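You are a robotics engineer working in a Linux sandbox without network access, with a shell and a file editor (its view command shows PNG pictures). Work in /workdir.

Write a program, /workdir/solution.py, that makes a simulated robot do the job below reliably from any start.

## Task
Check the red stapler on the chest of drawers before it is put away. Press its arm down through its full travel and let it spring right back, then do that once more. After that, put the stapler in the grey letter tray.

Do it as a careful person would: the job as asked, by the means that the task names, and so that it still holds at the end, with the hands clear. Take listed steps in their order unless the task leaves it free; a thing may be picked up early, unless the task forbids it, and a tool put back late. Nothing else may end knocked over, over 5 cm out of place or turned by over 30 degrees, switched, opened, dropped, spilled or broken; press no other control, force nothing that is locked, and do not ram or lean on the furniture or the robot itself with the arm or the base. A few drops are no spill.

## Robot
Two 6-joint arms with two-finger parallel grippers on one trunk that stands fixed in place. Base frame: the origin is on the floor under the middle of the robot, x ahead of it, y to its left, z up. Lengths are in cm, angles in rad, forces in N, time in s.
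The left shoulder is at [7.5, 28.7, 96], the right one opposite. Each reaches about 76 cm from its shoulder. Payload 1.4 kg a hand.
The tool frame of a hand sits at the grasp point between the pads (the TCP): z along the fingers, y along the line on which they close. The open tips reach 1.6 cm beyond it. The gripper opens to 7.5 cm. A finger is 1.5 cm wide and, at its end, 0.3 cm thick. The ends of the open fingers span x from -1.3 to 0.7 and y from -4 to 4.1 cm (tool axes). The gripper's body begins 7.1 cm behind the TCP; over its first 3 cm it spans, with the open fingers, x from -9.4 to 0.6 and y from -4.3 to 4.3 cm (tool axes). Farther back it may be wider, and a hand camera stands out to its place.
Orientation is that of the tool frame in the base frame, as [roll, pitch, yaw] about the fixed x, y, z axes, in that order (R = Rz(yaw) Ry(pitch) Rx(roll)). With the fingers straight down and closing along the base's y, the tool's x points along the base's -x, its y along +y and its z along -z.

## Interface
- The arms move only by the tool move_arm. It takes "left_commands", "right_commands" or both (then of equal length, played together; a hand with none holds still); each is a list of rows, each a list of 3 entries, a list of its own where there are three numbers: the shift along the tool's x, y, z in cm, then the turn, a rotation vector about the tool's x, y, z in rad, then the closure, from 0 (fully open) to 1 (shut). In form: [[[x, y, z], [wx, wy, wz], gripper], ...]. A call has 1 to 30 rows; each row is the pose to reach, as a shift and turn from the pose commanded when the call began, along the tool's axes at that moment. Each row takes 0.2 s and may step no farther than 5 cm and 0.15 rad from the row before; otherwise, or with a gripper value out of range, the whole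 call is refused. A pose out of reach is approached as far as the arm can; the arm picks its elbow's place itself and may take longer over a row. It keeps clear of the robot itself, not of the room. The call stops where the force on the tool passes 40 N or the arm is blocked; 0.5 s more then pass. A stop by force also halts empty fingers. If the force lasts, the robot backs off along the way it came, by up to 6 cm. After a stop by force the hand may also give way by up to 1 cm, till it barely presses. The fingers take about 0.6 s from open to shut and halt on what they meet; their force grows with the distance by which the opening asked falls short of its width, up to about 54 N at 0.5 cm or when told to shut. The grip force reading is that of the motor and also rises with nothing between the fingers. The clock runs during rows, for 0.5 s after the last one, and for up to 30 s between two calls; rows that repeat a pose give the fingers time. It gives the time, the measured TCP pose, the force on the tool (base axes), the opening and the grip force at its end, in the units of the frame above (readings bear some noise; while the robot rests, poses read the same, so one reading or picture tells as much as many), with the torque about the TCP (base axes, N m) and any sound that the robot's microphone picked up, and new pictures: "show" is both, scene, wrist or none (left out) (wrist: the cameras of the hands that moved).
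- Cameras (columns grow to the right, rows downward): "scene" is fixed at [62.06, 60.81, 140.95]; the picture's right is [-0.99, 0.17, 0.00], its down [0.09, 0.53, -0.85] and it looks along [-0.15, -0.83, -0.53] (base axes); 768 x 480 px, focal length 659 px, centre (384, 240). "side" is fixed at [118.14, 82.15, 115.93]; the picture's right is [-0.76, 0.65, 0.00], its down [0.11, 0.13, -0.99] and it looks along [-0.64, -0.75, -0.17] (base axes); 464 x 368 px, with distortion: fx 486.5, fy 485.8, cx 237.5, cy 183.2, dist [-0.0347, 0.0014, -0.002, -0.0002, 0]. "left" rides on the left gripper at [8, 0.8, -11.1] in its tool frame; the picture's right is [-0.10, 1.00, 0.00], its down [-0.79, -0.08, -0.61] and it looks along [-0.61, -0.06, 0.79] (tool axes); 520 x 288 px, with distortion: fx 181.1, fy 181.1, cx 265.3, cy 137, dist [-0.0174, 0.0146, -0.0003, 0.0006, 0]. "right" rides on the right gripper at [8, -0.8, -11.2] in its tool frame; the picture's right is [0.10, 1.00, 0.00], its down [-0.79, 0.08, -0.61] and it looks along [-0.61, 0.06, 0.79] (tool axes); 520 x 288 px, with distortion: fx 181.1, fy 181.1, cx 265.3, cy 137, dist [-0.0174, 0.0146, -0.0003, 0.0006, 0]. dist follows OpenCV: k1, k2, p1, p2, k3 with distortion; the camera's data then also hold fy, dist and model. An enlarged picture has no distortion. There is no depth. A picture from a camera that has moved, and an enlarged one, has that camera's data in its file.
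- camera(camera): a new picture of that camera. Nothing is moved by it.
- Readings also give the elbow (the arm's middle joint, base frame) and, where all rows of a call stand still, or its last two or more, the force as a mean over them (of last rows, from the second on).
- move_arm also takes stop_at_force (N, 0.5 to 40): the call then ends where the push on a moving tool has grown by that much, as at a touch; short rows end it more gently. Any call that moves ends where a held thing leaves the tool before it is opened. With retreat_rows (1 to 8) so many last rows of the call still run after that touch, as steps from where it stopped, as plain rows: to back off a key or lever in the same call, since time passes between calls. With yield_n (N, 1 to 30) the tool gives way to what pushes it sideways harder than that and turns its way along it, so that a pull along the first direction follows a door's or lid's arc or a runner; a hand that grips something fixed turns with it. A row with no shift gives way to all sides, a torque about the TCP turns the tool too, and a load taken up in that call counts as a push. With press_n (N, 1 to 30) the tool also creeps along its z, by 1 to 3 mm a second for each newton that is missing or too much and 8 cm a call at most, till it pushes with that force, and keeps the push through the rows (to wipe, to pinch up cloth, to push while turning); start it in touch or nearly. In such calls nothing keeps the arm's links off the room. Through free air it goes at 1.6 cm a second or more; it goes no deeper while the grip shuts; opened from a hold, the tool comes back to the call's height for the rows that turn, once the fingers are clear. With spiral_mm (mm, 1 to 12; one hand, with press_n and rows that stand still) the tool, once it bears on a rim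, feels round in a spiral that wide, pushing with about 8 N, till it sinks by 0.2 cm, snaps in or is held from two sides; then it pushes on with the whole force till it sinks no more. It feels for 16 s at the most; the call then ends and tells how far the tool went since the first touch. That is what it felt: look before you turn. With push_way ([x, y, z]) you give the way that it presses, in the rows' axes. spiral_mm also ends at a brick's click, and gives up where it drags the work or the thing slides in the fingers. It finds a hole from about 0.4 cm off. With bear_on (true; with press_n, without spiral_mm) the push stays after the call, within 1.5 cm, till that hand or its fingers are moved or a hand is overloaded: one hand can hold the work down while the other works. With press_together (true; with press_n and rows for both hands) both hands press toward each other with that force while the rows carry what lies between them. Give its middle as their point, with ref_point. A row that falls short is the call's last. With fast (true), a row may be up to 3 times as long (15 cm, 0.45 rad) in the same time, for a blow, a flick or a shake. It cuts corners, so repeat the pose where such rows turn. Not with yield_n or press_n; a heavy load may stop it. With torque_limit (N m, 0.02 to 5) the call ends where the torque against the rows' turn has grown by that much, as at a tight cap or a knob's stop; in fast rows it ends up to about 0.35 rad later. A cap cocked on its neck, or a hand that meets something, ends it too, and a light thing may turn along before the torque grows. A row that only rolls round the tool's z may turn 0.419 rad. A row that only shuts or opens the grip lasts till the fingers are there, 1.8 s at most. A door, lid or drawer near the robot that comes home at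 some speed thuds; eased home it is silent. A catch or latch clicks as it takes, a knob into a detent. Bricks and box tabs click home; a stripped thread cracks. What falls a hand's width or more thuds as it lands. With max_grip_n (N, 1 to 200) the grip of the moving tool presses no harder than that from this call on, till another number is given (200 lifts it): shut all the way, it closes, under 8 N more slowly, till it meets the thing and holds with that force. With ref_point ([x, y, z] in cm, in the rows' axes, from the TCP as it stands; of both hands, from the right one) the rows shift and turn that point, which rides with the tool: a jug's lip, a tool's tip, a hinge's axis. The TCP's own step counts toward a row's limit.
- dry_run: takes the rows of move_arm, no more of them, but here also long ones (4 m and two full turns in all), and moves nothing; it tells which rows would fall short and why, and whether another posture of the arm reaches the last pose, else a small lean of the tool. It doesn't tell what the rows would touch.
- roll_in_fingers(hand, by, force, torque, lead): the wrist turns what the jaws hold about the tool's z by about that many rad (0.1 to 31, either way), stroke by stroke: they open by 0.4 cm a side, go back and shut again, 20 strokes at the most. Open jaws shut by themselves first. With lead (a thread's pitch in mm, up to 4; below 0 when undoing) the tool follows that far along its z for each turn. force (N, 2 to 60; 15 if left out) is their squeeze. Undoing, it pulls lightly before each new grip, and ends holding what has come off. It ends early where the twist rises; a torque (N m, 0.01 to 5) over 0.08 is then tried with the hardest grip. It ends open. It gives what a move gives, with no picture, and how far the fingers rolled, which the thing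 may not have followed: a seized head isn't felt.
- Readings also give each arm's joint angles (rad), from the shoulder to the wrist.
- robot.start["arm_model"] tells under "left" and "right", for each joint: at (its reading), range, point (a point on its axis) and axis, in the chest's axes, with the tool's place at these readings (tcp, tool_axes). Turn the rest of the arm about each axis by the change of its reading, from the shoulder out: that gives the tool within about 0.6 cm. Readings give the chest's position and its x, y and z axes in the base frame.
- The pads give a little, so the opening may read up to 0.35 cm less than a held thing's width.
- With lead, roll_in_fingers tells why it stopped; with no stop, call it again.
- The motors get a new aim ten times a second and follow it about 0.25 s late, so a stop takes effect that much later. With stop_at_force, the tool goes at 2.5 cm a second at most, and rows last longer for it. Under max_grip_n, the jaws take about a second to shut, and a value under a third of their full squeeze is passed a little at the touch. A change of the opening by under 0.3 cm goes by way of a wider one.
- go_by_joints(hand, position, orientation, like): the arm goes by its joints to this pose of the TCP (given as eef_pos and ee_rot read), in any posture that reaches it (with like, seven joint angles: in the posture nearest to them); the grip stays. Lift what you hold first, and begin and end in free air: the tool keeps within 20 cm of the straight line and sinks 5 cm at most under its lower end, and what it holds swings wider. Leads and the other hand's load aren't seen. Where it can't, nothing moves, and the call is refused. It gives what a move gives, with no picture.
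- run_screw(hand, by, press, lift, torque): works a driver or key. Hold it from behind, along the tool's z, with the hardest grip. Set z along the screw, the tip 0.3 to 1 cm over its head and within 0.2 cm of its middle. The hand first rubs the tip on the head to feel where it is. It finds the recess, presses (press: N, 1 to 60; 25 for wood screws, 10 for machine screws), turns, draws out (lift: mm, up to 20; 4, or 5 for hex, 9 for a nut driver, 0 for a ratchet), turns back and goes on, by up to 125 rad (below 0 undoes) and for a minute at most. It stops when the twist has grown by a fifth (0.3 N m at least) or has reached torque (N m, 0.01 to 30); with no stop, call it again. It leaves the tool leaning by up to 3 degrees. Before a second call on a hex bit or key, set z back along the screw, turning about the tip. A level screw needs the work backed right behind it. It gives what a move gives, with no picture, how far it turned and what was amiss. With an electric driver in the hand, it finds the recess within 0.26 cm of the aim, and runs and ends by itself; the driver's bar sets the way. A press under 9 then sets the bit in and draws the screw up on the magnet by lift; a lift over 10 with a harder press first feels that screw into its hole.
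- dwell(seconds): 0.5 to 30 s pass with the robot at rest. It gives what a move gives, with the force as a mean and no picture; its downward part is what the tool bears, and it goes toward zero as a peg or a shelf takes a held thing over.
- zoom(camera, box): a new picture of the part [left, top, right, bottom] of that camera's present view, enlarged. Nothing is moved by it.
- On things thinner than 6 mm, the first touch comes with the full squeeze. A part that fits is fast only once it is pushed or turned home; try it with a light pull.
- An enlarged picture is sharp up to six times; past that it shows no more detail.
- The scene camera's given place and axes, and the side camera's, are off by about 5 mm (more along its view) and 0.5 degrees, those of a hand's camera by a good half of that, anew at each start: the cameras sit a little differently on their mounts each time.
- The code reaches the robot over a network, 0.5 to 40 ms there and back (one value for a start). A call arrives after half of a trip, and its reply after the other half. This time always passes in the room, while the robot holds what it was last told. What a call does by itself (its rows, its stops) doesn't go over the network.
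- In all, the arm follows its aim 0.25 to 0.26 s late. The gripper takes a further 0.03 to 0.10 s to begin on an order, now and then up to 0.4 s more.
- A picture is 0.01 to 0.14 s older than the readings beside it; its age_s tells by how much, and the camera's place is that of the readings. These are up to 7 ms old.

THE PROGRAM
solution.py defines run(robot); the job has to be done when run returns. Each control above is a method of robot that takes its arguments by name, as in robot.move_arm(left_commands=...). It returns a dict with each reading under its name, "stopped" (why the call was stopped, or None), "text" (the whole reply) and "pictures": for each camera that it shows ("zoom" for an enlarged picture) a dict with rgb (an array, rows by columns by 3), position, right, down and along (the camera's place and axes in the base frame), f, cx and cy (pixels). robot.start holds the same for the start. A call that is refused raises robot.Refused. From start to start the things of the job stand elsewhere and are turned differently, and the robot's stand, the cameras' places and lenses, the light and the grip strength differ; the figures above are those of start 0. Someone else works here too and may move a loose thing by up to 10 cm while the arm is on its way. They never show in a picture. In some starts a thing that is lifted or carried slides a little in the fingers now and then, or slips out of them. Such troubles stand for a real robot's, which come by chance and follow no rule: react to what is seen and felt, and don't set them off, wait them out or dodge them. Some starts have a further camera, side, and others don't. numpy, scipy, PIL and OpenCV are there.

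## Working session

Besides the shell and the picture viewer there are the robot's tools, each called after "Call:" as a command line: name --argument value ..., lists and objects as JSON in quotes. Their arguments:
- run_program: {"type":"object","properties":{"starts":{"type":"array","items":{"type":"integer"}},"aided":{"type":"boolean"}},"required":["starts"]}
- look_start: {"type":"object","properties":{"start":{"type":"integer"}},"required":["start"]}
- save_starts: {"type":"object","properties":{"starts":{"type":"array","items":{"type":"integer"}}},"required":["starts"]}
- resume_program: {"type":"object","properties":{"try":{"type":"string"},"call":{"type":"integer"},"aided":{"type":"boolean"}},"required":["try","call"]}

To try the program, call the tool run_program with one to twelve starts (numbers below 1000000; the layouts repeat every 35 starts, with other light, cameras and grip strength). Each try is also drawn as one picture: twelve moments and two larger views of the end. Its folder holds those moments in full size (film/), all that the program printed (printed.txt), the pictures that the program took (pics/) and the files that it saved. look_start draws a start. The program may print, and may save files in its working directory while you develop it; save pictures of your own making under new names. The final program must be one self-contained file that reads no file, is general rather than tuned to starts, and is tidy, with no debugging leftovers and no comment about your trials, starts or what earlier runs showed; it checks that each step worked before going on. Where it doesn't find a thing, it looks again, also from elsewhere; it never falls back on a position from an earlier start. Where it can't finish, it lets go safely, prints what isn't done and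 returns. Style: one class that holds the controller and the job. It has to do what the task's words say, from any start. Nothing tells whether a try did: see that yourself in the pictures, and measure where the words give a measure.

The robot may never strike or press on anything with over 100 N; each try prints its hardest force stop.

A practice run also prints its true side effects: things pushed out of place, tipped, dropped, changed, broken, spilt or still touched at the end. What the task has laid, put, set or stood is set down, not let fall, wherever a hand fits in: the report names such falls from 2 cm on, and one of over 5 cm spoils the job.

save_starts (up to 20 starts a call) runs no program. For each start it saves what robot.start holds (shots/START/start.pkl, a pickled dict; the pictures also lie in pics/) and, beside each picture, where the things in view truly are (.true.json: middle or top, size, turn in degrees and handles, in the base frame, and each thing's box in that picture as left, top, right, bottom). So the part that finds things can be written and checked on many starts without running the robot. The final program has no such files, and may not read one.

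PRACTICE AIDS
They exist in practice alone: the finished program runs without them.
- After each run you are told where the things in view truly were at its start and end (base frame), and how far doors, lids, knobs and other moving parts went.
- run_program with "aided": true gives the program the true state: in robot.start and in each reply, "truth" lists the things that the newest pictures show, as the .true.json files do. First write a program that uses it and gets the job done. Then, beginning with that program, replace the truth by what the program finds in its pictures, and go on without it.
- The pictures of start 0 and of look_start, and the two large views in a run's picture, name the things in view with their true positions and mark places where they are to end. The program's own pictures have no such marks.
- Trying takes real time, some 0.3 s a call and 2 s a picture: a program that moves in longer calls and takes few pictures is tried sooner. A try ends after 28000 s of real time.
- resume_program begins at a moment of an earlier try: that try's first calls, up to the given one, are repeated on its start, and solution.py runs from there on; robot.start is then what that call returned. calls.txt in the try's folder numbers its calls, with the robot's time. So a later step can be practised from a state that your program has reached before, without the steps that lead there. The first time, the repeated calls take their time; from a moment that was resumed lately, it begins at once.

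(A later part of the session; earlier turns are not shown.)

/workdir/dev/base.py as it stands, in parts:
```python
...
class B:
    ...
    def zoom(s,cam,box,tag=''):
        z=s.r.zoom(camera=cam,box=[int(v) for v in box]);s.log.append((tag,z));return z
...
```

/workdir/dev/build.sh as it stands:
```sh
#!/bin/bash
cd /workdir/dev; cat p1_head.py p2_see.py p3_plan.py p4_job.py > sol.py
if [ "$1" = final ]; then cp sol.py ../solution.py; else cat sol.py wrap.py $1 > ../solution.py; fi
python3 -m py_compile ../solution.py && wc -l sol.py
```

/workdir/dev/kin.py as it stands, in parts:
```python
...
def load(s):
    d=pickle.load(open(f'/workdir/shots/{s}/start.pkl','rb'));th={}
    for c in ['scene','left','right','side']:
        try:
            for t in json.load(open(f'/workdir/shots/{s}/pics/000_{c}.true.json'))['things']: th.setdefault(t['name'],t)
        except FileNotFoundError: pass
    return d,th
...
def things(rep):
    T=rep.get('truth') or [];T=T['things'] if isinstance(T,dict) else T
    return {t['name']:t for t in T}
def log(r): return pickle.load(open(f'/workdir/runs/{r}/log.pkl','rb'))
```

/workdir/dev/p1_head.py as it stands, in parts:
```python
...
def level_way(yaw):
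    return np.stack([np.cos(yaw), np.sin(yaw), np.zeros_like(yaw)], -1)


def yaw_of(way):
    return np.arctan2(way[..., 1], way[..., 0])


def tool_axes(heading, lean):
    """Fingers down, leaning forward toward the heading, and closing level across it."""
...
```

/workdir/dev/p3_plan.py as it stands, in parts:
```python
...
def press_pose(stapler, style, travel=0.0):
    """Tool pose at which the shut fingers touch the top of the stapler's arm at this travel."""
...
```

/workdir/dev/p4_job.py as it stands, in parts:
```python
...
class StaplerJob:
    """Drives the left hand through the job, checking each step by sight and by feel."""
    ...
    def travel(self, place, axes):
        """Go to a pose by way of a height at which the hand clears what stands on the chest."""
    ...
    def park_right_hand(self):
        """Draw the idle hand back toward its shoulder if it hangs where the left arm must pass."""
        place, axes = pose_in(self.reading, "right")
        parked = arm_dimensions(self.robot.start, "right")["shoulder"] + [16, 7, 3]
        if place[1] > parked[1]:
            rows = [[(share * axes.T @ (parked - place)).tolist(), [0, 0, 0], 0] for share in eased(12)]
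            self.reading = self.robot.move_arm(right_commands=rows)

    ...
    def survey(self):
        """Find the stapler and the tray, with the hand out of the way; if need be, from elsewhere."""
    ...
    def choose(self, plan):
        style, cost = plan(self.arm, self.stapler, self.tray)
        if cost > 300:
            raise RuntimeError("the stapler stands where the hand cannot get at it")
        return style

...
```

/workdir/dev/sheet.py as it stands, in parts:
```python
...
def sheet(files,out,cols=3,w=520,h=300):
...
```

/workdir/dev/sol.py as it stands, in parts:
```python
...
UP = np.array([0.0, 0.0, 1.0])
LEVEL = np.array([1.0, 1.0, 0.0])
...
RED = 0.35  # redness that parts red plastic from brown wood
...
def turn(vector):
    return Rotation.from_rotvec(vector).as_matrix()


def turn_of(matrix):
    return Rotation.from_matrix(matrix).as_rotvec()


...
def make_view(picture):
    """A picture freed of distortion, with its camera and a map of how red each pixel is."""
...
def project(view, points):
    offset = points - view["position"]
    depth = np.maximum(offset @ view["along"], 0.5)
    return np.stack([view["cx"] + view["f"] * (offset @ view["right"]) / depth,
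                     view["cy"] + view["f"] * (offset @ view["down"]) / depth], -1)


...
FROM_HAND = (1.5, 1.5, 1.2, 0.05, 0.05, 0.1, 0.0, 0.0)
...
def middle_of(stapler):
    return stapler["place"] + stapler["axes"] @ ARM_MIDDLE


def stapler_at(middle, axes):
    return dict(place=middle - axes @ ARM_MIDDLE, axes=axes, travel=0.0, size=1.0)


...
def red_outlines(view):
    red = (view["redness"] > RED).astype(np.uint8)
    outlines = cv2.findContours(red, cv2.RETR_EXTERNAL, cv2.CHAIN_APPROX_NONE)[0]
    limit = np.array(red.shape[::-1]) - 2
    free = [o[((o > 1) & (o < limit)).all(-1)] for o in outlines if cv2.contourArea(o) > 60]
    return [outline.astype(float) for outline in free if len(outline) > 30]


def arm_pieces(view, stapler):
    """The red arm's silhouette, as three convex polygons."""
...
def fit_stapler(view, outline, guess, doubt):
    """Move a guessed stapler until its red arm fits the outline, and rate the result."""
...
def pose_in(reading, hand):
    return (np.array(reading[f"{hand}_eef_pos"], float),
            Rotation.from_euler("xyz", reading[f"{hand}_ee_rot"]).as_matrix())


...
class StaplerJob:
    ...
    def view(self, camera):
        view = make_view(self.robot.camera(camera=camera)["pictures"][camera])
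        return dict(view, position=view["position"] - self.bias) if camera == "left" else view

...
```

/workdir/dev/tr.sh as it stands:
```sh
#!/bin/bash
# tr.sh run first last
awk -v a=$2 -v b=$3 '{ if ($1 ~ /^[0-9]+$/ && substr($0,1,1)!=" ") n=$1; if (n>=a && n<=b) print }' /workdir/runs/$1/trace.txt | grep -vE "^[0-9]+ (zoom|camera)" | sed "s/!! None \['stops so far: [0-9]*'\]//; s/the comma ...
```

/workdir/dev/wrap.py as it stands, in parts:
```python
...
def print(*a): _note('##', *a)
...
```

```bash
cd /workdir/dev && ./tr.sh 012_start4 0 90 230 | grep -v "far \[" | grep -v "travel<"
```

```text
   tray 0.79 [49.75 -8.25  3.88]
   tray 0.73 [48.75 -9.25  3.88]
7 6.6 park_right_hand [ 25.17  10.44 102.24] e   Fz -0.9 w 7.51 T[64.5, -0.1, 81.6] y135.0 t0 z80.0 a-0.0
   > choose [3.25 6.11 1.05 0.44] 
   hand [62.81  1.01 82.34] d[-2.76  0.11 -1.86] [-0.6  1.9  4.3] c10 e0.98 f0.96 v0.32
   > look_closely False [-2.76  0.11 -1.86]
12 19.0 park_right_hand<survey [66.6   3.13 96.06] e   Fz 0.9 w 7.51 T[64.5, -0.1, 81.6] y135.0 t0 z80.0 a-0.0
   > choose [4.   0.   0.94 0.  ] 
   hand [66.05  0.61 83.64] d[ 0.49 -0.27 -0.56] [0.2 1.5 2.3] c6 e0.95 f0.96 v0.33
   > look_closely True [-2.26 -0.16 -2.41]
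   > choose [3.25 0.   0.94 0.  ] 
25 40.9 line_up<hover [67.29 -0.43 89.24] e [0.08 0.19 0.63] E0.0 Fz 0.1 w 0.0 T[64.5, -0.1, 81.6] y135.0 t0 z80.0 a-0.0
   hand [64.61  2.05 84.46] d[-0.94  1.16  0.26] [-2.1  2.4 -0.5] c7 e0.89 f0.97 v0.15
   > look_closely True [-2.26 -0.16 -2.16]
27 44.2 stroke [68.26 -1.48 87.67] e [ 1.11 -0.91  2.12] E5.5 Fz 0.1 w 0.0 T[64.5, -0.2, 81.6] y136.0 t0 z80.0 a0.6 !! stopped in row 11 (left hand): the arm was blocked (hand on something outside); 
28 45.7 stroke [66.04  0.03 87.99] e [-0.78  0.29 -2.53] E0.0 Fz -2.4 w 0.0 T[64.5, -0.1, 81.6] y136.0 t0 z80.0 a-0.0 
   > stroke True 
   hand [64.67  2.62 84.09] d[-0.6   1.17 -0.11] [-0.9  2.1  0.9] c17 e0.74 f0.91 v0.30
   > look_closely True [-2.26 -0.16 -2.26]
30 46.5 line_up<hover [66.38 -0.21 88.91] e   Fz -2.8 w 0.0 T[64.5, -0.1, 81.6] y136.0 t0 z80.0 a-0.0 
31 48.1 line_up<hover [66.74  0.46 88.34] e [-0.13 -0.16 -0.28] E0.0 Fz 0.1 w 0.0 T[64.5, -0.1, 81.6] y136.0 t0 z80.0 a-0.0 
   hand [64.63  2.55 84.17] d[-0.58  0.44 -0.03] [-1.5  2.3 -0.6] c14 e0.76 f0.92 v0.27
   > look_closely True [-2.26 -0.16 -2.29]
33 50.9 stroke [67.3   0.16 86.64] e [ 0.24 -0.43  1.1 ] E5.5 Fz 5.3 w 0.0 T[64.5, -0.1, 81.6] y136.0 t0 z80.0 a8.7 !! None ['heard: thud', 'stops so far: 1']
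34 52.5 stroke [68.17 -0.58 87.87] e [ 1.11 -1.17  2.33] E6.4 Fz 1.6 w 0.0 T[64.6, -0.2, 81.6] y136.0 t0 z80.0 a0.5 !! stopped in row 3 (left hand): the arm was blocked (hand on something outside); 
35 54.0 stroke [65.81  1.3  88.05] e [-0.91  0.4  -2.46] E0.0 Fz -1.9 w 0.0 T[64.5, -0.2, 81.6] y136.0 t0 z80.0 a-0.0 
   > stroke True 
   hand None
   > look_closely False [-2.26 -0.16 -2.29]
   > choose [0.   0.   0.84 3.9  5.6 ] 
   hand [65.43  1.32 84.36] d[-0.19  0.47  0.16] [-0.2  1.9  3.2] c7 e0.94 f0.96 v0.46
   > look_closely True [-2.45  0.31 -2.14]
   > choose [0.   0.   0.84 3.9  5.6 ] 
48 72.6 line_up<hover [63.43  2.37 92.02] e   Fz -1.1 w 7.51 T[64.5, -0.2, 81.6] y136.0 t0 z80.0 a-0.0 
49 74.5 line_up<hover [65.51  1.06 89.23] e [-0.11  0.21  0.53] E0.0 Fz -0.1 w 5.59 T[64.5, -0.2, 81.6] y136.0 t0 z80.0 a-0.0 
   hand [65.3   1.15 84.23] d[-0.32  0.3   0.03] [-0.6  1.2 -0.8] c14 e0.79 f0.91 v0.52
   > look_closely True [-2.45  0.31 -2.11]
51 76.5 sink_to<grip [65.73  0.86 86.9 ] e [0.11 0.01 1.03] E0.0 Fz 1.6 w 5.59 T[64.5, -0.2, 81.6] y136.0 t0 z80.0 a-0.0 
52 78.5 sink_to<grip [66.61  0.54 85.66] e [ 0.99 -0.31  2.59] E0.0 Fz 4.0 w 5.59 T[64.5, -0.2, 81.6] y136.0 t0 z80.0 a-0.0 
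53 80.0 sink_to<grip [67.42  0.38 85.42] e [ 1.8  -0.47  4.11] E0.0 Fz 6.4 w 5.59 T[64.5, -0.2, 81.6] y136.0 t0 z80.0 a-0.0 
   > sink_to False 
   > grip False 
54 81.3 set_opening<let_go [67.41  0.38 85.4 ] e [ 1.79 -0.47  4.09] E0.0 Fz 5.5 w 5.59 T[64.5, -0.2, 81.6] y136.0 t0 z80.0 a-0.0 
55 84.7 let_go [65.51  0.85 91.73] e [-0.11 -0.   -1.27] E0.0 Fz -1.8 w 5.59 T[64.5, -0.2, 81.6] y136.0 t0 z80.0 a-0.0 
   > choose [0.   0.   0.84 3.9  5.6 ] 
   hand [65.61  0.86 84.19] d[-0.01  0.01 -0.01] [0.  1.1 3.3] c5 e0.94 f0.96 v0.48
   > look_closely True [-2.46  0.32 -2.12]
   tray 0.64 [49.75 -8.25  3.88]
   tray 0.52 [48.75 -9.25  3.88]
   > choose [0.   0.   0.84 3.9  5.6 ] 
68 105.1 line_up<hover [65.65  1.01 89.44] e [0.03 0.16 0.74] E0.0 Fz 0.8 w 5.59 T[64.5, -0.2, 81.6] y136.0 t0 z80.0 a-0.0 
   hand [65.28  1.17 84.27] d[-0.35  0.32  0.07] [-0.3  1.3 -0.6] c9 e0.88 f0.94 v0.48
   > look_closely True [-2.46  0.32 -2.04]
70 107.1 sink_to<grip [65.75  0.85 86.96] e [ 0.13 -0.    1.14] E0.0 Fz 2.4 w 5.59 T[64.5, -0.2, 81.6] y136.0 t0 z80.0 a-0.0 
71 109.0 sink_to<grip [66.38  0.66 85.39] e [ 0.76 -0.19  2.37] E0.0 Fz 4.1 w 5.59 T[64.5, -0.2, 81.6] y136.0 t0 z80.0 a-0.0 
72 110.6 sink_to<grip [66.91  0.53 84.83] e [ 1.29 -0.32  3.31] E0.0 Fz 5.2 w 5.59 T[64.5, -0.2, 81.6] y136.0 t0 z80.0 a-0.0 
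   > sink_to False 
   > grip False 
73 111.9 set_opening<let_go [66.91  0.53 84.82] e [ 1.29 -0.32  3.3 ] E0.0 Fz 5.4 w 5.59 T[64.5, -0.2, 81.6] y136.0 t0 z80.0 a-0.0 
74 115.2 let_go [65.54  1.   91.48] e [-0.08  0.15 -1.52] E0.0 Fz -1.1 w 5.59 T[64.5, -0.2, 81.6] y136.0 t0 z80.0 a-0.0 
   tray 0.78 [48.5  -8.25  3.92]
   tray 0.73 [ 47.5  -10.     3.89]
   > choose [ 0.   -0.1   0.84  2.9   6.5 ] 
   hand [65.3   0.82 84.23] d[-0.32 -0.03  0.03] [0.4 1.2 3. ] c5 e1.00 f0.96 v0.47
   > look_closely True [-2.78  0.29 -2.01]
   > choose [ 0.   -0.1   0.84  2.9   6.5 ] 
87 136.3 line_up<hover [65.59  1.08 88.27] e [-0.02  0.23  0.58] E0.0 Fz 0.3 w 6.51 T[64.5, -0.2, 81.6] y136.0 t0 z80.0 a-0.0 
   hand None
   > look_closely False [-2.78  0.29 -2.01]
```

```bash
cd /workdir/dev && python3 - <<'EOF'
from kin import *
L=log('012_start4')
print(L[27][2]['text'][-900:])
EOF
ls ../runs/012_start4/pics | grep png | head -60 | tr '\n' ' '; cat sheet.py
```

```text
os: [66.0, -1.64, 85.51]
left_ee_rot: [3.11, 1.019, 2.355]
left_wrist_force: [3.1, -1.5, 0.1]
left_wrist_torque: [-0.1, -0.08, -0.05]
left_grip_width: 0.0
left_gripper_force: 40.7
left_joint angles: [0.431, 1.11, 0.0, 0.93, 0.105, 1.3, -0.19]
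left_elbow: [29.31, 19.29, 107.7]
right_eef_pos: [22.01, -23.11, 99.0]
right_ee_rot: [3.135, -0.001, -3.142]
right_wrist_force: [-0.5, -0.3, -1.0]
right_wrist_torque: [-0.02, 0.0, 0.03]
right_grip_width: 7.51
right_gripper_force: 0.0
right_joint angles: [0.319, -0.216, 0.0, 1.979, 1.379, 1.564, 0.319]
right_elbow: [2.5, -31.2, 121.79]
left joints allow a turn about the tool's z of: [1.745, -2.269]
chest position: [-0.0, 0.0, 95.99]
chest axes: [[1.0, 0.0, 0.0001], [0.0, 1.0, 0.0], [-0.0001, 0.0, 1.0]]
heard: thud
stops so far: 1
stopped in row 11 (left hand): the arm was blocked (hand on something outside); the commanded pose is now the measured one
000_left.png 000_right.png 000_scene.png 000_side.png 001_scene.png 002_zoom.png 003_side.png 004_zoom.png 005_scene.png 006_side.png 013_left.png 019_scene.png 020_zoom.png 021_side.png 022_zoom.png 023_scene.png 027_left.png 028_scene.png 030_left.png 034_left.png 037_left.png 042_left.png 046_scene.png 047_zoom.png 048_side.png 049_zoom.png 050_scene.png 054_left.png 055_scene.png 058_left.png 069_scene.png 070_zoom.png 071_side.png 072_zoom.png 073_scene.png 077_left.png 078_scene.png 079_side.png 081_left.png 092_scene.png 093_zoom.png 094_side.png 095_zoom.png 096_scene.png 097_side.png 101_left.png 102_scene.png 104_left.png 108_scene.png 109_zoom.png 110_side.png 111_zoom.png 112_scene.png 116_left.png 117_scene.png 119_left.png 123_scene.png 124_zoom.png 125_side.png 126_zoom.png import sys,cv2,numpy as np
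def sheet(files,out,cols=3,w=520,h=300):
    ims=[]
    for f in files:
        im=cv2.imread(f) if isinstance(f,str) else f
        k=min(w/im.shape[1],h/im.shape[0]);im=cv2.resize(im,None,fx=k,fy=k,interpolation=cv2.INTER_AREA if k<1 else cv2.INTER_CUBIC)
        o=np.zeros((h,w,3),np.uint8);o[:im.shape[0],:im.shape[1]]=im[:h,:w]
        if isinstance(f,str): cv2.putText(o,f.split('/')[-1][:-4],(4,14),0,.45,(0,255,255),1)
        ims.append(o)
    while len(ims)%cols: ims.append(ims[0]*0)
    cv2.imwrite(out,np.vstack([np.hstack(ims[i:i+cols]) for i in range(0,len(ims),cols)]))
if __name__=='__main__': sheet(sys.argv[2:],'/workdir/pics/a.png',int(sys.argv[1]))
```

```bash
cd /workdir/runs/012_start4/pics && python3 ../../../dev/sheet.py 3 013_left.png 030_left.png 034_left.png 042_left.png 058_left.png 104_left.png 055_scene.png 079_side.png 002_zoom.png
```

```text
(no output)
```

View /workdir/pics/a.png

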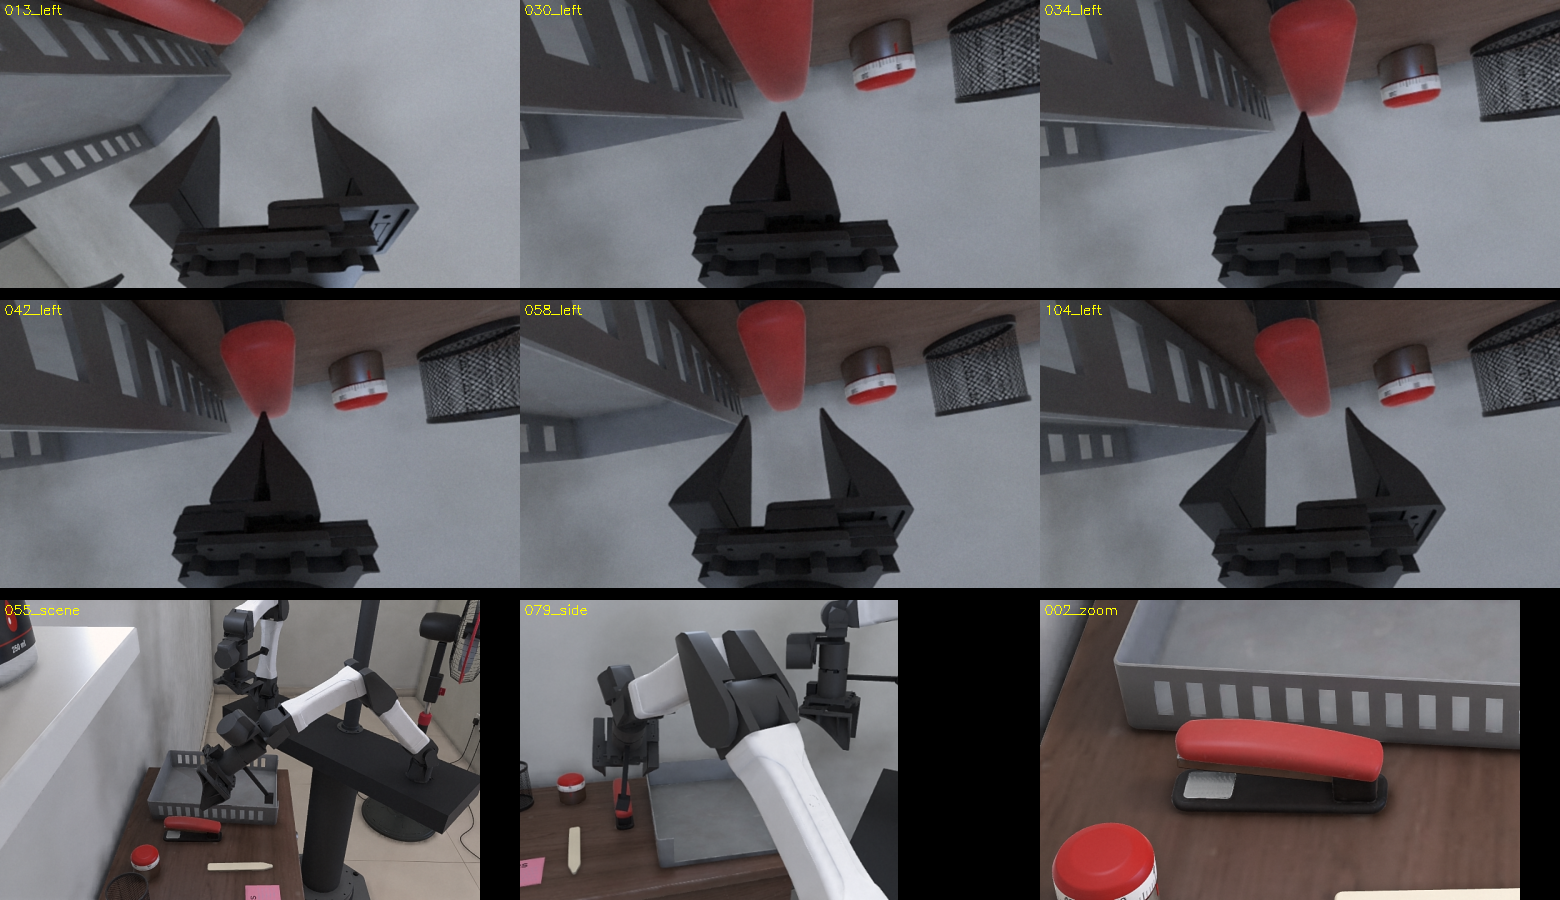

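```bash
cd /workdir/dev && sed -n '50,56p' ../runs/012_start4/calls.txt | cut -c1-100 && cat > x_look.py <<'EOF'
def run(robot):
    robot.camera(camera='left'); robot.zoom(camera='side', box=[60, 160, 220, 320]); robot.zoom(camera='scene', box=[220, 220, 480, 400])
EOF
./build.sh x_look.py
```

```text
50 74.5 s camera
51 76.5 s move_arm
52 78.5 s move_arm
53 80.0 s move_arm
54 81.3 s move_arm
55 84.7 s move_arm
56 86.8 s move_arm
950 sol.py
```

Call:
resume_program --try "012_start4" --call 53

```text
start 4: the program ran to its end; ended at 80 s after 3 calls; force stops 0; side effects: tray is still touched; picture: runs/013_start4/film.png
truly, at the start (base frame, cm): stapler arm middle [64.4, 0.0, 84.1], turned to -0.0 degrees (shut 0.0, open 9.0); stapler middle [64.5, -0.1, 81.6], turned 135.0 degrees; tray top [48.0, -9.1, 80.4], turned -138.0 degrees; letter tray middle [48.0, -9.1, 83.2], turned -138.0 degrees; cream paper creaser middle [62.7, 15.6, 80.3], turned 138.0 degrees
truly, at the end (base frame, cm): stapler arm middle [64.4, -0.1, 84.1], turned to -0.0 degrees (shut 0.0, open 9.0); stapler middle [64.5, -0.2, 81.6], turned 136.0 degrees; tray top [48.0, -9.2, 80.4], turned -138.0 degrees; dial middle [79.2, 1.4, 84.8], turned to 0.0 degrees (shut 0.0, open 355.0); kitchen timer middle [79.2, 1.4, 81.7], turned -135.0 degrees; cream paper creaser middle [62.7, 15.6, 80.3], turned 138.0 degrees; letter tray middle [48.0, -9.2, 83.2], turned -138.0 degrees; top chest drawer middle [62.9, 13.5, 67.9], slid to 0.0 (shut 0.0, open 34.3); pen pot middle [88.4, 10.6, 84.9], turned 135.0 degrees; index card middle [67.1, 27.5, 80.1], turned -133.0 degrees; second chest drawer middle [62.8, 13.5, 51.5], slid to 0.0 (shut 0.0, open 34.3);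 rubber stamp middle [77.7, 38.1, 83.9], turned -135.0 degrees; ink pad middle [95.4, 26.2, 80.8], turned -135.0 degrees
truly, parts that move: stapler arm turns from 0 (shut) to 9 (open) degrees: -0 at the start, -0 to 8.7 on the way, -0 at the end; dial turns from 0 (shut) to 355 (open) degrees: 0 at the start, 0 to 0 on the way, 0 at the end; top chest drawer slides from 0 (shut) to 343 (open) mm: 0 at the start, 0 to 0 on the way, 0 at the end; second chest drawer slides from 0 (shut) to 343 (open) mm: 0 at the start, 0 to 0 on the way, 0 at the end
```

```bash
cd /workdir/runs/013_start4/pics && ls *.png | tail -3 && python3 -c "
import sys,glob;sys.path.insert(0,'/workdir/dev')
from sheet import *
sheet(sorted(glob.glob('*.png'))[-3:],'/workdir/pics/a.png',3,600,500)"
```

```text
067_left.png
068_zoom.png
069_zoom.png
```

View /workdir/pics/a.png

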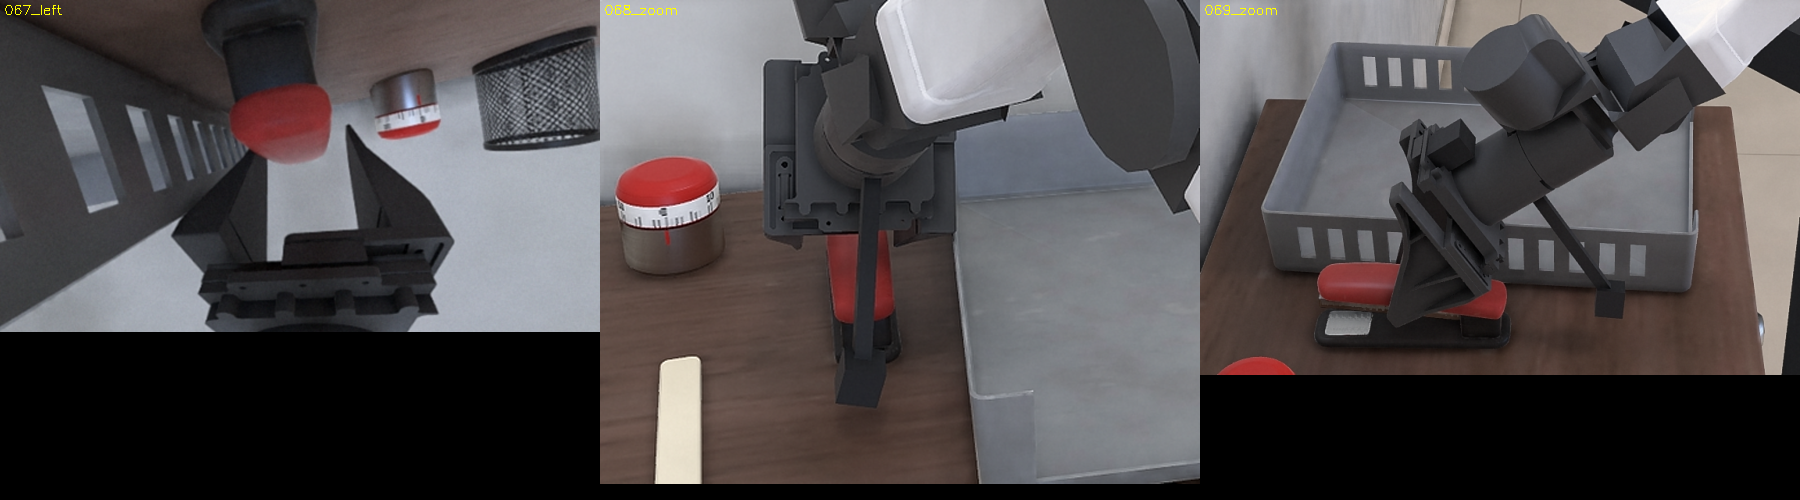

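```bash
cd /workdir/dev && ./build.sh && cat > tover.py <<'EOF'
from kin import *
from sol import *
from sheet import sheet
import sys
np.set_printoptions(precision=2,suppress=True,linewidth=200)
ims=[]
for a in sys.argv[1:]:
    r,n=a.split(':');L=log(r)
    for n in map(int,n.split(',')):
        name,kw,rep=L[n];v=make_view(rep['pictures']['left']);v['position']=v['position']-kw['bias']
        g=stapler_at(middle_of(kw['stapler']),kw['stapler']['axes'])
        O=red_outlines(v);f=min([fit_stapler(v,o,g,FROM_HAND) for o in O],key=lambda f:f['cost'])
        print(n,middle_of(f)-middle_of(g),np.degrees(turn_of(g['axes'].T@f['axes'])),{k:round(float(f[k]),2) for k in('cost','on_edge','filled','in_view','dark_base')})
        im=cv2.resize(v['rgb'].clip(0,255).astype(np.uint8)[...,::-1],None,fx=3,fy=3,interpolation=cv2.INTER_CUBIC)
        for p in arm_pieces(v,f):cv2.polylines(im,[np.rint(p*3+1).astype(np.int32)],True,(0,255,0),1)
        for o in O:
            for p in o:cv2.circle(im,tuple(np.rint(p*3+1).astype(int).tolist()),1,(255,255,0),-1)
        c=project(v,middle_of(f));x=int(np.clip(c[0]-90,0,340))*3
        ims.append(im[:450,x:x+540])
sheet(ims,'/workdir/pics/a.png',3,540,450)
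EOF
python3 tover.py 012_start4:11,23,26,36,46,88
```

```text
950 sol.py
11 [-2.76  0.11 -1.86] [-0.57  1.93  4.31] {'cost': 9.96, 'on_edge': 0.98, 'filled': 0.96, 'in_view': 0.32, 'dark_base': 0.0}
23 [ 0.49 -0.27 -0.56] [0.23 1.5  2.29] {'cost': 6.44, 'on_edge': 0.95, 'filled': 0.96, 'in_view': 0.33, 'dark_base': 0.0}
26 [-0.94  1.16  0.26] [-2.06  2.38 -0.5 ] {'cost': 6.71, 'on_edge': 0.89, 'filled': 0.97, 'in_view': 0.15, 'dark_base': 0.0}
36 [-0.36  0.4   0.01] [-1.34  1.11  0.62] {'cost': 27.75, 'on_edge': 0.61, 'filled': 0.66, 'in_view': 0.44, 'dark_base': 0.0}
46 [-0.19  0.47  0.16] [-0.23  1.91  3.24] {'cost': 6.56, 'on_edge': 0.94, 'filled': 0.96, 'in_view': 0.46, 'dark_base': 0.0}
88 [-0.61  0.87 -0.15] [ 0.05  1.34 -0.87] {'cost': 24.84, 'on_edge': 0.67, 'filled': 0.67, 'in_view': 0.55, 'dark_base': 0.0}
```

View /workdir/pics/a.png

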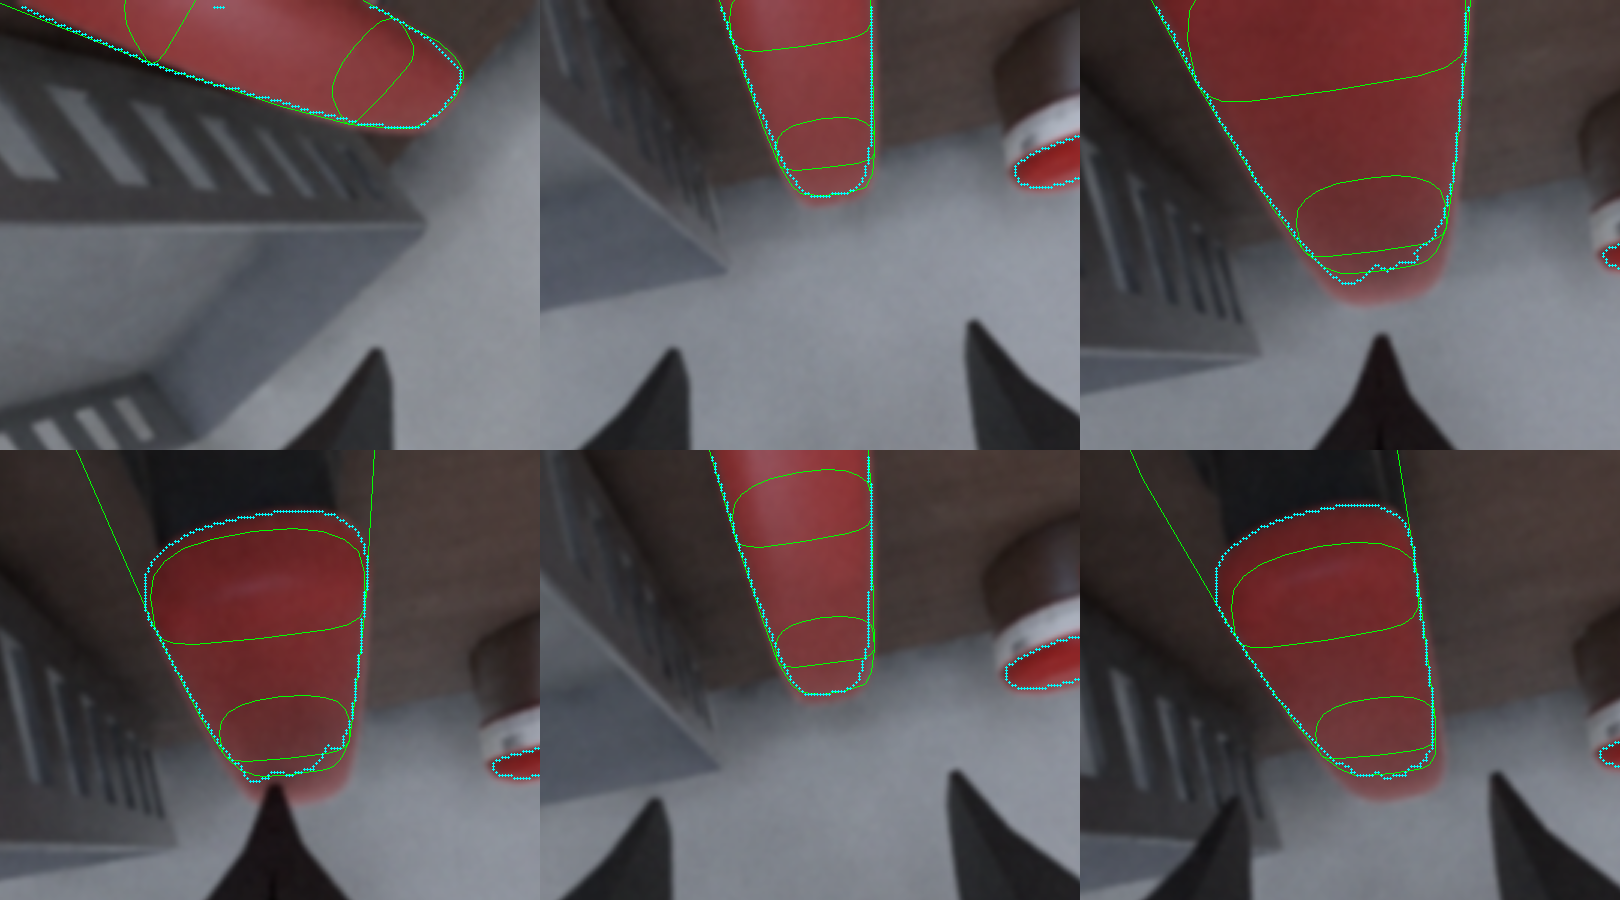

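```bash
cd /workdir/dev && cat > mkset.py <<'EOF'
from kin import *
from sol import *
import glob
out=[]
for f in sorted(glob.glob('/workdir/runs/*/log.pkl')):
    r=f.split('/')[-2]
    if r<'007':continue
    L=log(r);last=None;pose=None
    for n,(name,kw,rep) in enumerate(L):
        T=things(rep)
        if 'left_eef_pos' in rep:pose=pose_in(rep,'left');w=rep['left_grip_width']
        if name=='camera' and kw['camera']=='left' and 'stapler' in T:
            st=T['stapler'];held=2.4<w<4.6
            S=dict(place=np.r_[st['centre'][:2],st['centre'][2]-1.6],axes=turn(UP*np.radians(st['yaw']+180)))
            out.append(dict(run=r,n=n,pic=rep['pictures']['left'],S=S,pose=pose,held=held,tilt=st['tilt'],w=w))
pickle.dump(out,open('/tmp/handset.pkl','wb'));print(len(out))
EOF
python3 mkset.py; cat > thand.py <<'EOF'
from kin import *
import sol,sys
from sol import *
from multiprocessing import Pool
np.set_printoptions(precision=2,suppress=True,linewidth=200)
D=[d for d in pickle.load(open('/tmp/handset.pkl','rb')) if not d['held'] and d['tilt']<2 and d['S']['place'][2]<80.2]
def ws(view):
    red=(view['redness']>RED).astype(np.uint8)
    beyond=(view['redness']<0.1)|(cv2.dilate(red,np.ones((21,21),np.uint8))==0)
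    labels=np.where(beyond,1,2*cv2.erode(red,np.ones((3,3),np.uint8))).astype(np.int32)
    cv2.watershed(view['rgb'].clip(0,255).astype(np.uint8),labels)
    red=(labels!=1).astype(np.uint8);red[[0,-1]]=0;red[:,[0,-1]]=0
    return dict(view,redness=red.astype(float))
def one(k):
    d=D[k];rng=np.random.default_rng(k);v=make_view(d['pic'])
    if 'ws' in sys.argv:v=ws(v)
    g=stapler_at(middle_of(d['S'])+rng.normal(0,.8,3)*LEVEL,d['S']['axes'])
    fits=[fit_stapler(v,o,g,FROM_HAND) for o in red_outlines(v)]
    if not fits:return np.full(10,np.nan)
    f=min(fits,key=lambda f:f['cost']-30*f['filled'])
    return np.r_[(middle_of(f)-middle_of(d['S']))@d['S']['axes'],np.degrees(turn_of(d['S']['axes'].T@f['axes'])),f['cost'],f['on_edge'],f['filled'],f['in_view']]
if __name__=='__main__':
    R=np.array(Pool(2).map(one,range(len(D))));dev=[]
    for r in sorted({d['run'] for d in D}):
        E=R[[d['run']==r for d in D]][:12];E=E[~np.isnan(E[:,0])];m=np.median(E,0);dev.append(E-m)
        if 'v' in sys.argv:print(r,len(E),'med',m[:6].round(1),'sd',E.std(0)[:3],'min',E.min(0)[7:])
    print('rms',np.sqrt((np.vstack(dev)**2).mean(0))[:6],'mean',np.nanmean(R,0))
EOF
export OMP_NUM_THREADS=1; python3 thand.py; python3 thand.py ws v
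```

```text
233
rms [0.41 0.82 0.4  0.86 1.72 1.29] mean [-0.24 -0.08 -0.05 -0.13  0.65  0.75  9.76  0.92  0.92  0.62]
007_start0 3 med [ 1.1 -0.8  3.   0.7 -4.8 -1.8] sd [0.34 0.13 0.24] min [0.99 0.96 0.46]
007_start14 6 med [-0.7 -0.5 -0.4 -0.9  1.2  4.8] sd [0.2  0.26 0.13] min [1.   0.95 0.23]
007_start22 2 med [-0.1 -0.1  0.5 -0.7  0.2 -0.6] sd [0.01 0.03 0.01] min [0.79 0.95 0.56]
007_start25 6 med [-0.1  0.4  0.1  0.3 -0.1  1.5] sd [0.15 0.1  0.04] min [0.85 0.91 0.76]
007_start8 6 med [-0.2 -0.2  0.5 -0.8  0.1 -0.6] sd [0.1  0.14 0.09] min [0.9  0.94 0.38]
008_start22 2 med [-0.1 -0.1  0.4 -0.9  0.2 -0.5] sd [0.02 0.01 0.01] min [0.77 0.97 0.52]
008_start6 2 med [-0.8  0.3  1.5  1.   3.8  0.7] sd [0.05 0.13 0.05] min [0.89 0.94 0.73]
009_start0 7 med [ 0.7 -0.7  3.3  0.6 -3.7 -1.2] sd [0.72 2.31 1.  ] min [0.15 0.29 0.13]
009_start11 6 med [-0.5 -0.1  0.3 -3.5  1.   2.1] sd [0.07 0.23 0.11] min [0.9  0.97 0.7 ]
009_start16 5 med [ 1.2 -0.6  1.6  0.2 -2.2  0.3] sd [0.37 0.28 0.17] min [0.98 0.95 0.05]
009_start2 6 med [ 0.2 -0.4 -0.3  0.6 -3.7 -0.8] sd [0.15 0.13 0.05] min [0.84 0.89 0.78]
009_start22 6 med [-0.  -0.2  0.4 -1.9 -0.1 -0.7] sd [0.09 0.08 0.07] min [0.77 0.95 0.57]
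009_start25 10 med [-0.1  0.3  0.2  0.5 -0.1  1.7] sd [0.31 1.15 0.39] min [0. 0. 0.]
009_start4 8 med [-1.2  0.2 -1.4 -1.8  2.9  2.8] sd [0.63 0.21 0.11] min [0.93 0.94 0.25]
009_start6 6 med [-0.8  0.4  1.5  0.5  3.9  0.6] sd [0.16 0.16 0.1 ] min [0.87 0.95 0.73]
012_start1 9 med [-0.3  0.2  1.  -0.7  1.5 -1.1] sd [0.24 0.21 0.09] min [0.64 0.86 0.55]
012_start16 10 med [ 0.9 -0.6  1.6  0.  -2.5  0.3] sd [0.4  0.28 0.22] min [0.95 0.95 0.15]
012_start25 9 med [-0.1  0.3  0.1  1.1 -0.3  1.7] sd [0.14 0.15 0.06] min [0.79 0.85 0.55]
012_start3 8 med [ 0.2 -0.7  1.5 -0.8 -2.5  0.3] sd [0.42 0.2  0.18] min [0.99 0.96 0.23]
012_start4 12 med [-1.1  0.1 -1.5 -1.7  2.5  2.1] sd [0.62 0.98 0.27] min [0.43 0.03 0.27]
012_start7 10 med [ 0.1  0.   0.3 -0.7 -0.4  0.7] sd [0.3  0.13 0.11] min [0.99 0.95 0.21]
rms [0.39 0.82 0.32 0.68 1.07 1.26] mean [-0.32 -0.02  0.35 -0.68  0.11  1.08  8.43  0.93  0.93  0.63]
```

```bash
cd /workdir/dev && cat > x_post.py <<'EOF'
def _r(self):
    self.survey(); self.park_right_hand()
    S = self.stapler; rad = yaw_of(S['place'] - self.arm['shoulder'])
    st = self.choose(plan_press); h = yaw_of(S['axes'][:, 0]) + st[1]
    for head, lean, back, z in ((rad, .45, 7, 95), (rad, .2, 10, 95), (h, .45, 7, 95), (h, .7, 10, 96), (h, .95, 14, 97), (h, .95, 7, 94)):
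        self.travel(np.r_[(S['place'] - back * level_way(head))[:2], z], tool_axes(head, lean)); self.view('left')
    p, R = press_pose(S, st); self.travel(p + 7 * UP, R); self.view('left')
    print('ok')
StaplerJob.run = _r
EOF
./build.sh x_post.py
```

```text
950 sol.py
```

Call:
run_program --starts '[0,4,6,14]' --aided true

```text
start 0: the program ran to its end; ended at 31 s after 24 calls; force stops 0; side effects: none; picture: runs/014_start0/film.png
truly, at the start (base frame, cm): stapler arm middle [65.8, 1.5, 84.1], turned to -0.0 degrees (shut 0.0, open 9.0); stapler middle [65.9, 1.4, 81.6], turned 150.0 degrees; tray top [45.5, -8.5, 80.4], turned -132.0 degrees; letter tray middle [45.5, -8.5, 83.2], turned -132.0 degrees
truly, at the end (base frame, cm): stapler arm middle [65.8, 1.5, 84.1], turned to -0.0 degrees (shut 0.0, open 9.0); stapler middle [65.9, 1.4, 81.6], turned 150.0 degrees; tray top [45.5, -8.5, 80.4], turned -132.0 degrees; cream paper creaser middle [65.5, 11.3, 80.3], turned 138.0 degrees; dial middle [82.7, -2.1, 84.8], turned to 0.0 degrees (shut 0.0, open 355.0); kitchen timer middle [82.7, -2.1, 81.7], turned -135.0 degrees; index card middle [69.9, 23.2, 80.1], turned -133.0 degrees; top chest drawer middle [66.4, 9.9, 67.9], slid to 0.0 (shut 0.0, open 34.3); pen pot middle [91.9, 7.1, 84.9], turned 135.0 degrees; letter tray middle [45.5, -8.5, 83.2], turned -132.0 degrees; rubber stamp middle [80.5, 33.8, 83.9], turned -135.0 degrees; ink pad middle [99.0, 22.6, 80.8], turned -135.0 degrees; second chest drawer middle [66.4, 10.0, 51.5], slid to 0.0 (shut 0.0, open 34.3)
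truly, parts that move: stapler arm turns from 0 (shut) to 9 (open) degrees: -0 at the start, -0 to -0 on the way, -0 at the end; top chest drawer slides from 0 (shut) to 343 (open) mm: 0 at the start, 0 to 0 on the way, 0 at the end; dial turns from 0 (shut) to 355 (open) degrees: 0 at the start, 0 to 0 on the way, 0 at the end; second chest drawer slides from 0 (shut) to 343 (open) mm: 0 at the start, 0 to 0 on the way, 0 at the end
## ok

start 4: the program ran to its end; ended at 32 s after 24 calls; force stops 0; side effects: none; picture: runs/014_start4/film.png
truly, at the start (base frame, cm): stapler arm middle [64.4, 0.0, 84.1], turned to -0.0 degrees (shut 0.0, open 9.0); stapler middle [64.5, -0.1, 81.6], turned 135.0 degrees; tray top [48.0, -9.1, 80.4], turned -138.0 degrees; letter tray middle [48.0, -9.1, 83.2], turned -138.0 degrees; cream paper creaser middle [62.7, 15.6, 80.3], turned 138.0 degrees
truly, at the end (base frame, cm): stapler arm middle [64.4, 0.0, 84.1], turned to -0.0 degrees (shut 0.0, open 9.0); stapler middle [64.5, -0.1, 81.6], turned 135.0 degrees; tray top [48.0, -9.1, 80.4], turned -138.0 degrees; dial middle [79.2, 1.4, 84.8], turned to 0.0 degrees (shut 0.0, open 355.0); kitchen timer middle [79.2, 1.4, 81.7], turned -135.0 degrees; cream paper creaser middle [62.7, 15.6, 80.3], turned 138.0 degrees; letter tray middle [48.0, -9.1, 83.2], turned -138.0 degrees; pen pot middle [88.4, 10.6, 84.9], turned 135.0 degrees; top chest drawer middle [62.9, 13.5, 67.9], slid to 0.0 (shut 0.0, open 34.3); index card middle [67.1, 27.5, 80.1], turned -133.0 degrees; ink pad middle [95.4, 26.2, 80.8], turned -135.0 degrees; rubber stamp middle [77.7, 38.1, 83.9], turned -135.0 degrees
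truly, parts that move: stapler arm turns from 0 (shut) to 9 (open) degrees: -0 at the start, -0 to -0 on the way, -0 at the end; dial turns from 0 (shut) to 355 (open) degrees: 0 at the start, 0 to 0 on the way, 0 at the end; top chest drawer slides from 0 (shut) to 343 (open) mm: 0 at the start, 0 to 0 on the way, 0 at the end; second chest drawer slides from 0 (shut) to 343 (open) mm: 0 at the start, 0 to 0 on the way, 0 at the end
## ok

start 6: the program ran to its end; ended at 26 s after 22 calls; force stops 0; side effects: none; picture: runs/014_start6/film.png
truly, at the start (base frame, cm): stapler arm middle [65.0, 4.7, 84.1], turned to -0.0 degrees (shut 0.0, open 9.0); stapler middle [64.8, 4.7, 81.6], turned -28.0 degrees; tray top [54.6, -13.2, 80.4], turned -141.0 degrees; letter tray middle [54.6, -13.2, 83.2], turned -141.0 degrees
truly, at the end (base frame, cm): stapler arm middle [65.0, 4.7, 84.1], turned to -0.0 degrees (shut 0.0, open 9.0); stapler middle [64.8, 4.7, 81.6], turned -28.0 degrees; tray top [54.6, -13.2, 80.4], turned -141.0 degrees; cream paper creaser middle [73.2, 12.4, 80.3], turned 138.0 degrees; letter tray middle [54.6, -13.2, 83.2], turned -141.0 degrees; top chest drawer middle [66.4, 9.9, 67.9], slid to 0.0 (shut 0.0, open 34.3); dial middle [82.7, -2.1, 84.8], turned to 0.0 degrees (shut 0.0, open 355.0); index card middle [77.6, 24.3, 80.1], turned -133.0 degrees; kitchen timer middle [82.7, -2.1, 81.7], turned -135.0 degrees; pen pot middle [91.9, 7.1, 84.9], turned 135.0 degrees; rubber stamp middle [88.2, 34.9, 83.9], turned -135.0 degrees; second chest drawer middle [66.4, 10.0, 51.5], slid to 0.0 (shut 0.0, open 34.3); ink pad middle [99.0, 22.6, 80.8], turned -135.0 degrees
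truly, parts that move: stapler arm turns from 0 (shut) to 9 (open) degrees: -0 at the start, -0 to -0 on the way, -0 at the end; top chest drawer slides from 0 (shut) to 343 (open) mm: 0 at the start, 0 to 0 on the way, 0 at the end; dial turns from 0 (shut) to 355 (open) degrees: 0 at the start, 0 to 0 on the way, 0 at the end; second chest drawer slides from 0 (shut) to 343 (open) mm: 0 at the start, 0 to 0 on the way, 0 at the end
## ok

start 14: the program ran to its end; ended at 28 s after 24 calls; force stops 0; side effects: none; picture: runs/014_start14/film.png
truly, at the start (base frame, cm): stapler arm middle [58.7, 7.7, 84.1], turned to -0.0 degrees (shut 0.0, open 9.0); stapler middle [58.8, 7.6, 81.6], turned 127.0 degrees; tray top [55.5, -13.2, 80.4], turned 44.0 degrees; letter tray middle [55.5, -13.2, 83.2], turned 44.0 degrees; cream paper creaser middle [65.8, 11.6, 80.3], turned 138.0 degrees
truly, at the end (base frame, cm): stapler arm middle [58.7, 7.7, 84.1], turned to -0.0 degrees (shut 0.0, open 9.0); stapler middle [58.8, 7.6, 81.6], turned 127.0 degrees; tray top [55.5, -13.2, 80.4], turned 44.0 degrees; cream paper creaser middle [65.8, 11.6, 80.3], turned 138.0 degrees; letter tray middle [55.5, -13.2, 83.2], turned 44.0 degrees; index card middle [70.1, 23.5, 80.1], turned -133.0 degrees; dial middle [82.7, -2.1, 84.8], turned to 0.0 degrees (shut 0.0, open 355.0); kitchen timer middle [82.7, -2.1, 81.7], turned -135.0 degrees; top chest drawer middle [66.4, 9.9, 67.9], slid to 0.0 (shut 0.0, open 34.3); pen pot middle [91.9, 7.1, 84.9], turned 135.0 degrees; rubber stamp middle [80.8, 34.1, 83.9], turned -135.0 degrees; ink pad middle [99.0, 22.6, 80.8], turned -135.0 degrees; second chest drawer middle [66.4, 10.0, 51.5],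 slid to 0.0 (shut 0.0, open 34.3)
truly, parts that move: stapler arm turns from 0 (shut) to 9 (open) degrees: -0 at the start, -0 to -0 on the way, -0 at the end; top chest drawer slides from 0 (shut) to 343 (open) mm: 0 at the start, 0 to 0 on the way, 0 at the end; dial turns from 0 (shut) to 355 (open) degrees: 0 at the start, 0 to 0 on the way, 0 at the end; second chest drawer slides from 0 (shut) to 343 (open) mm: 0 at the start, 0 to 0 on the way, 0 at the end
## ok
```

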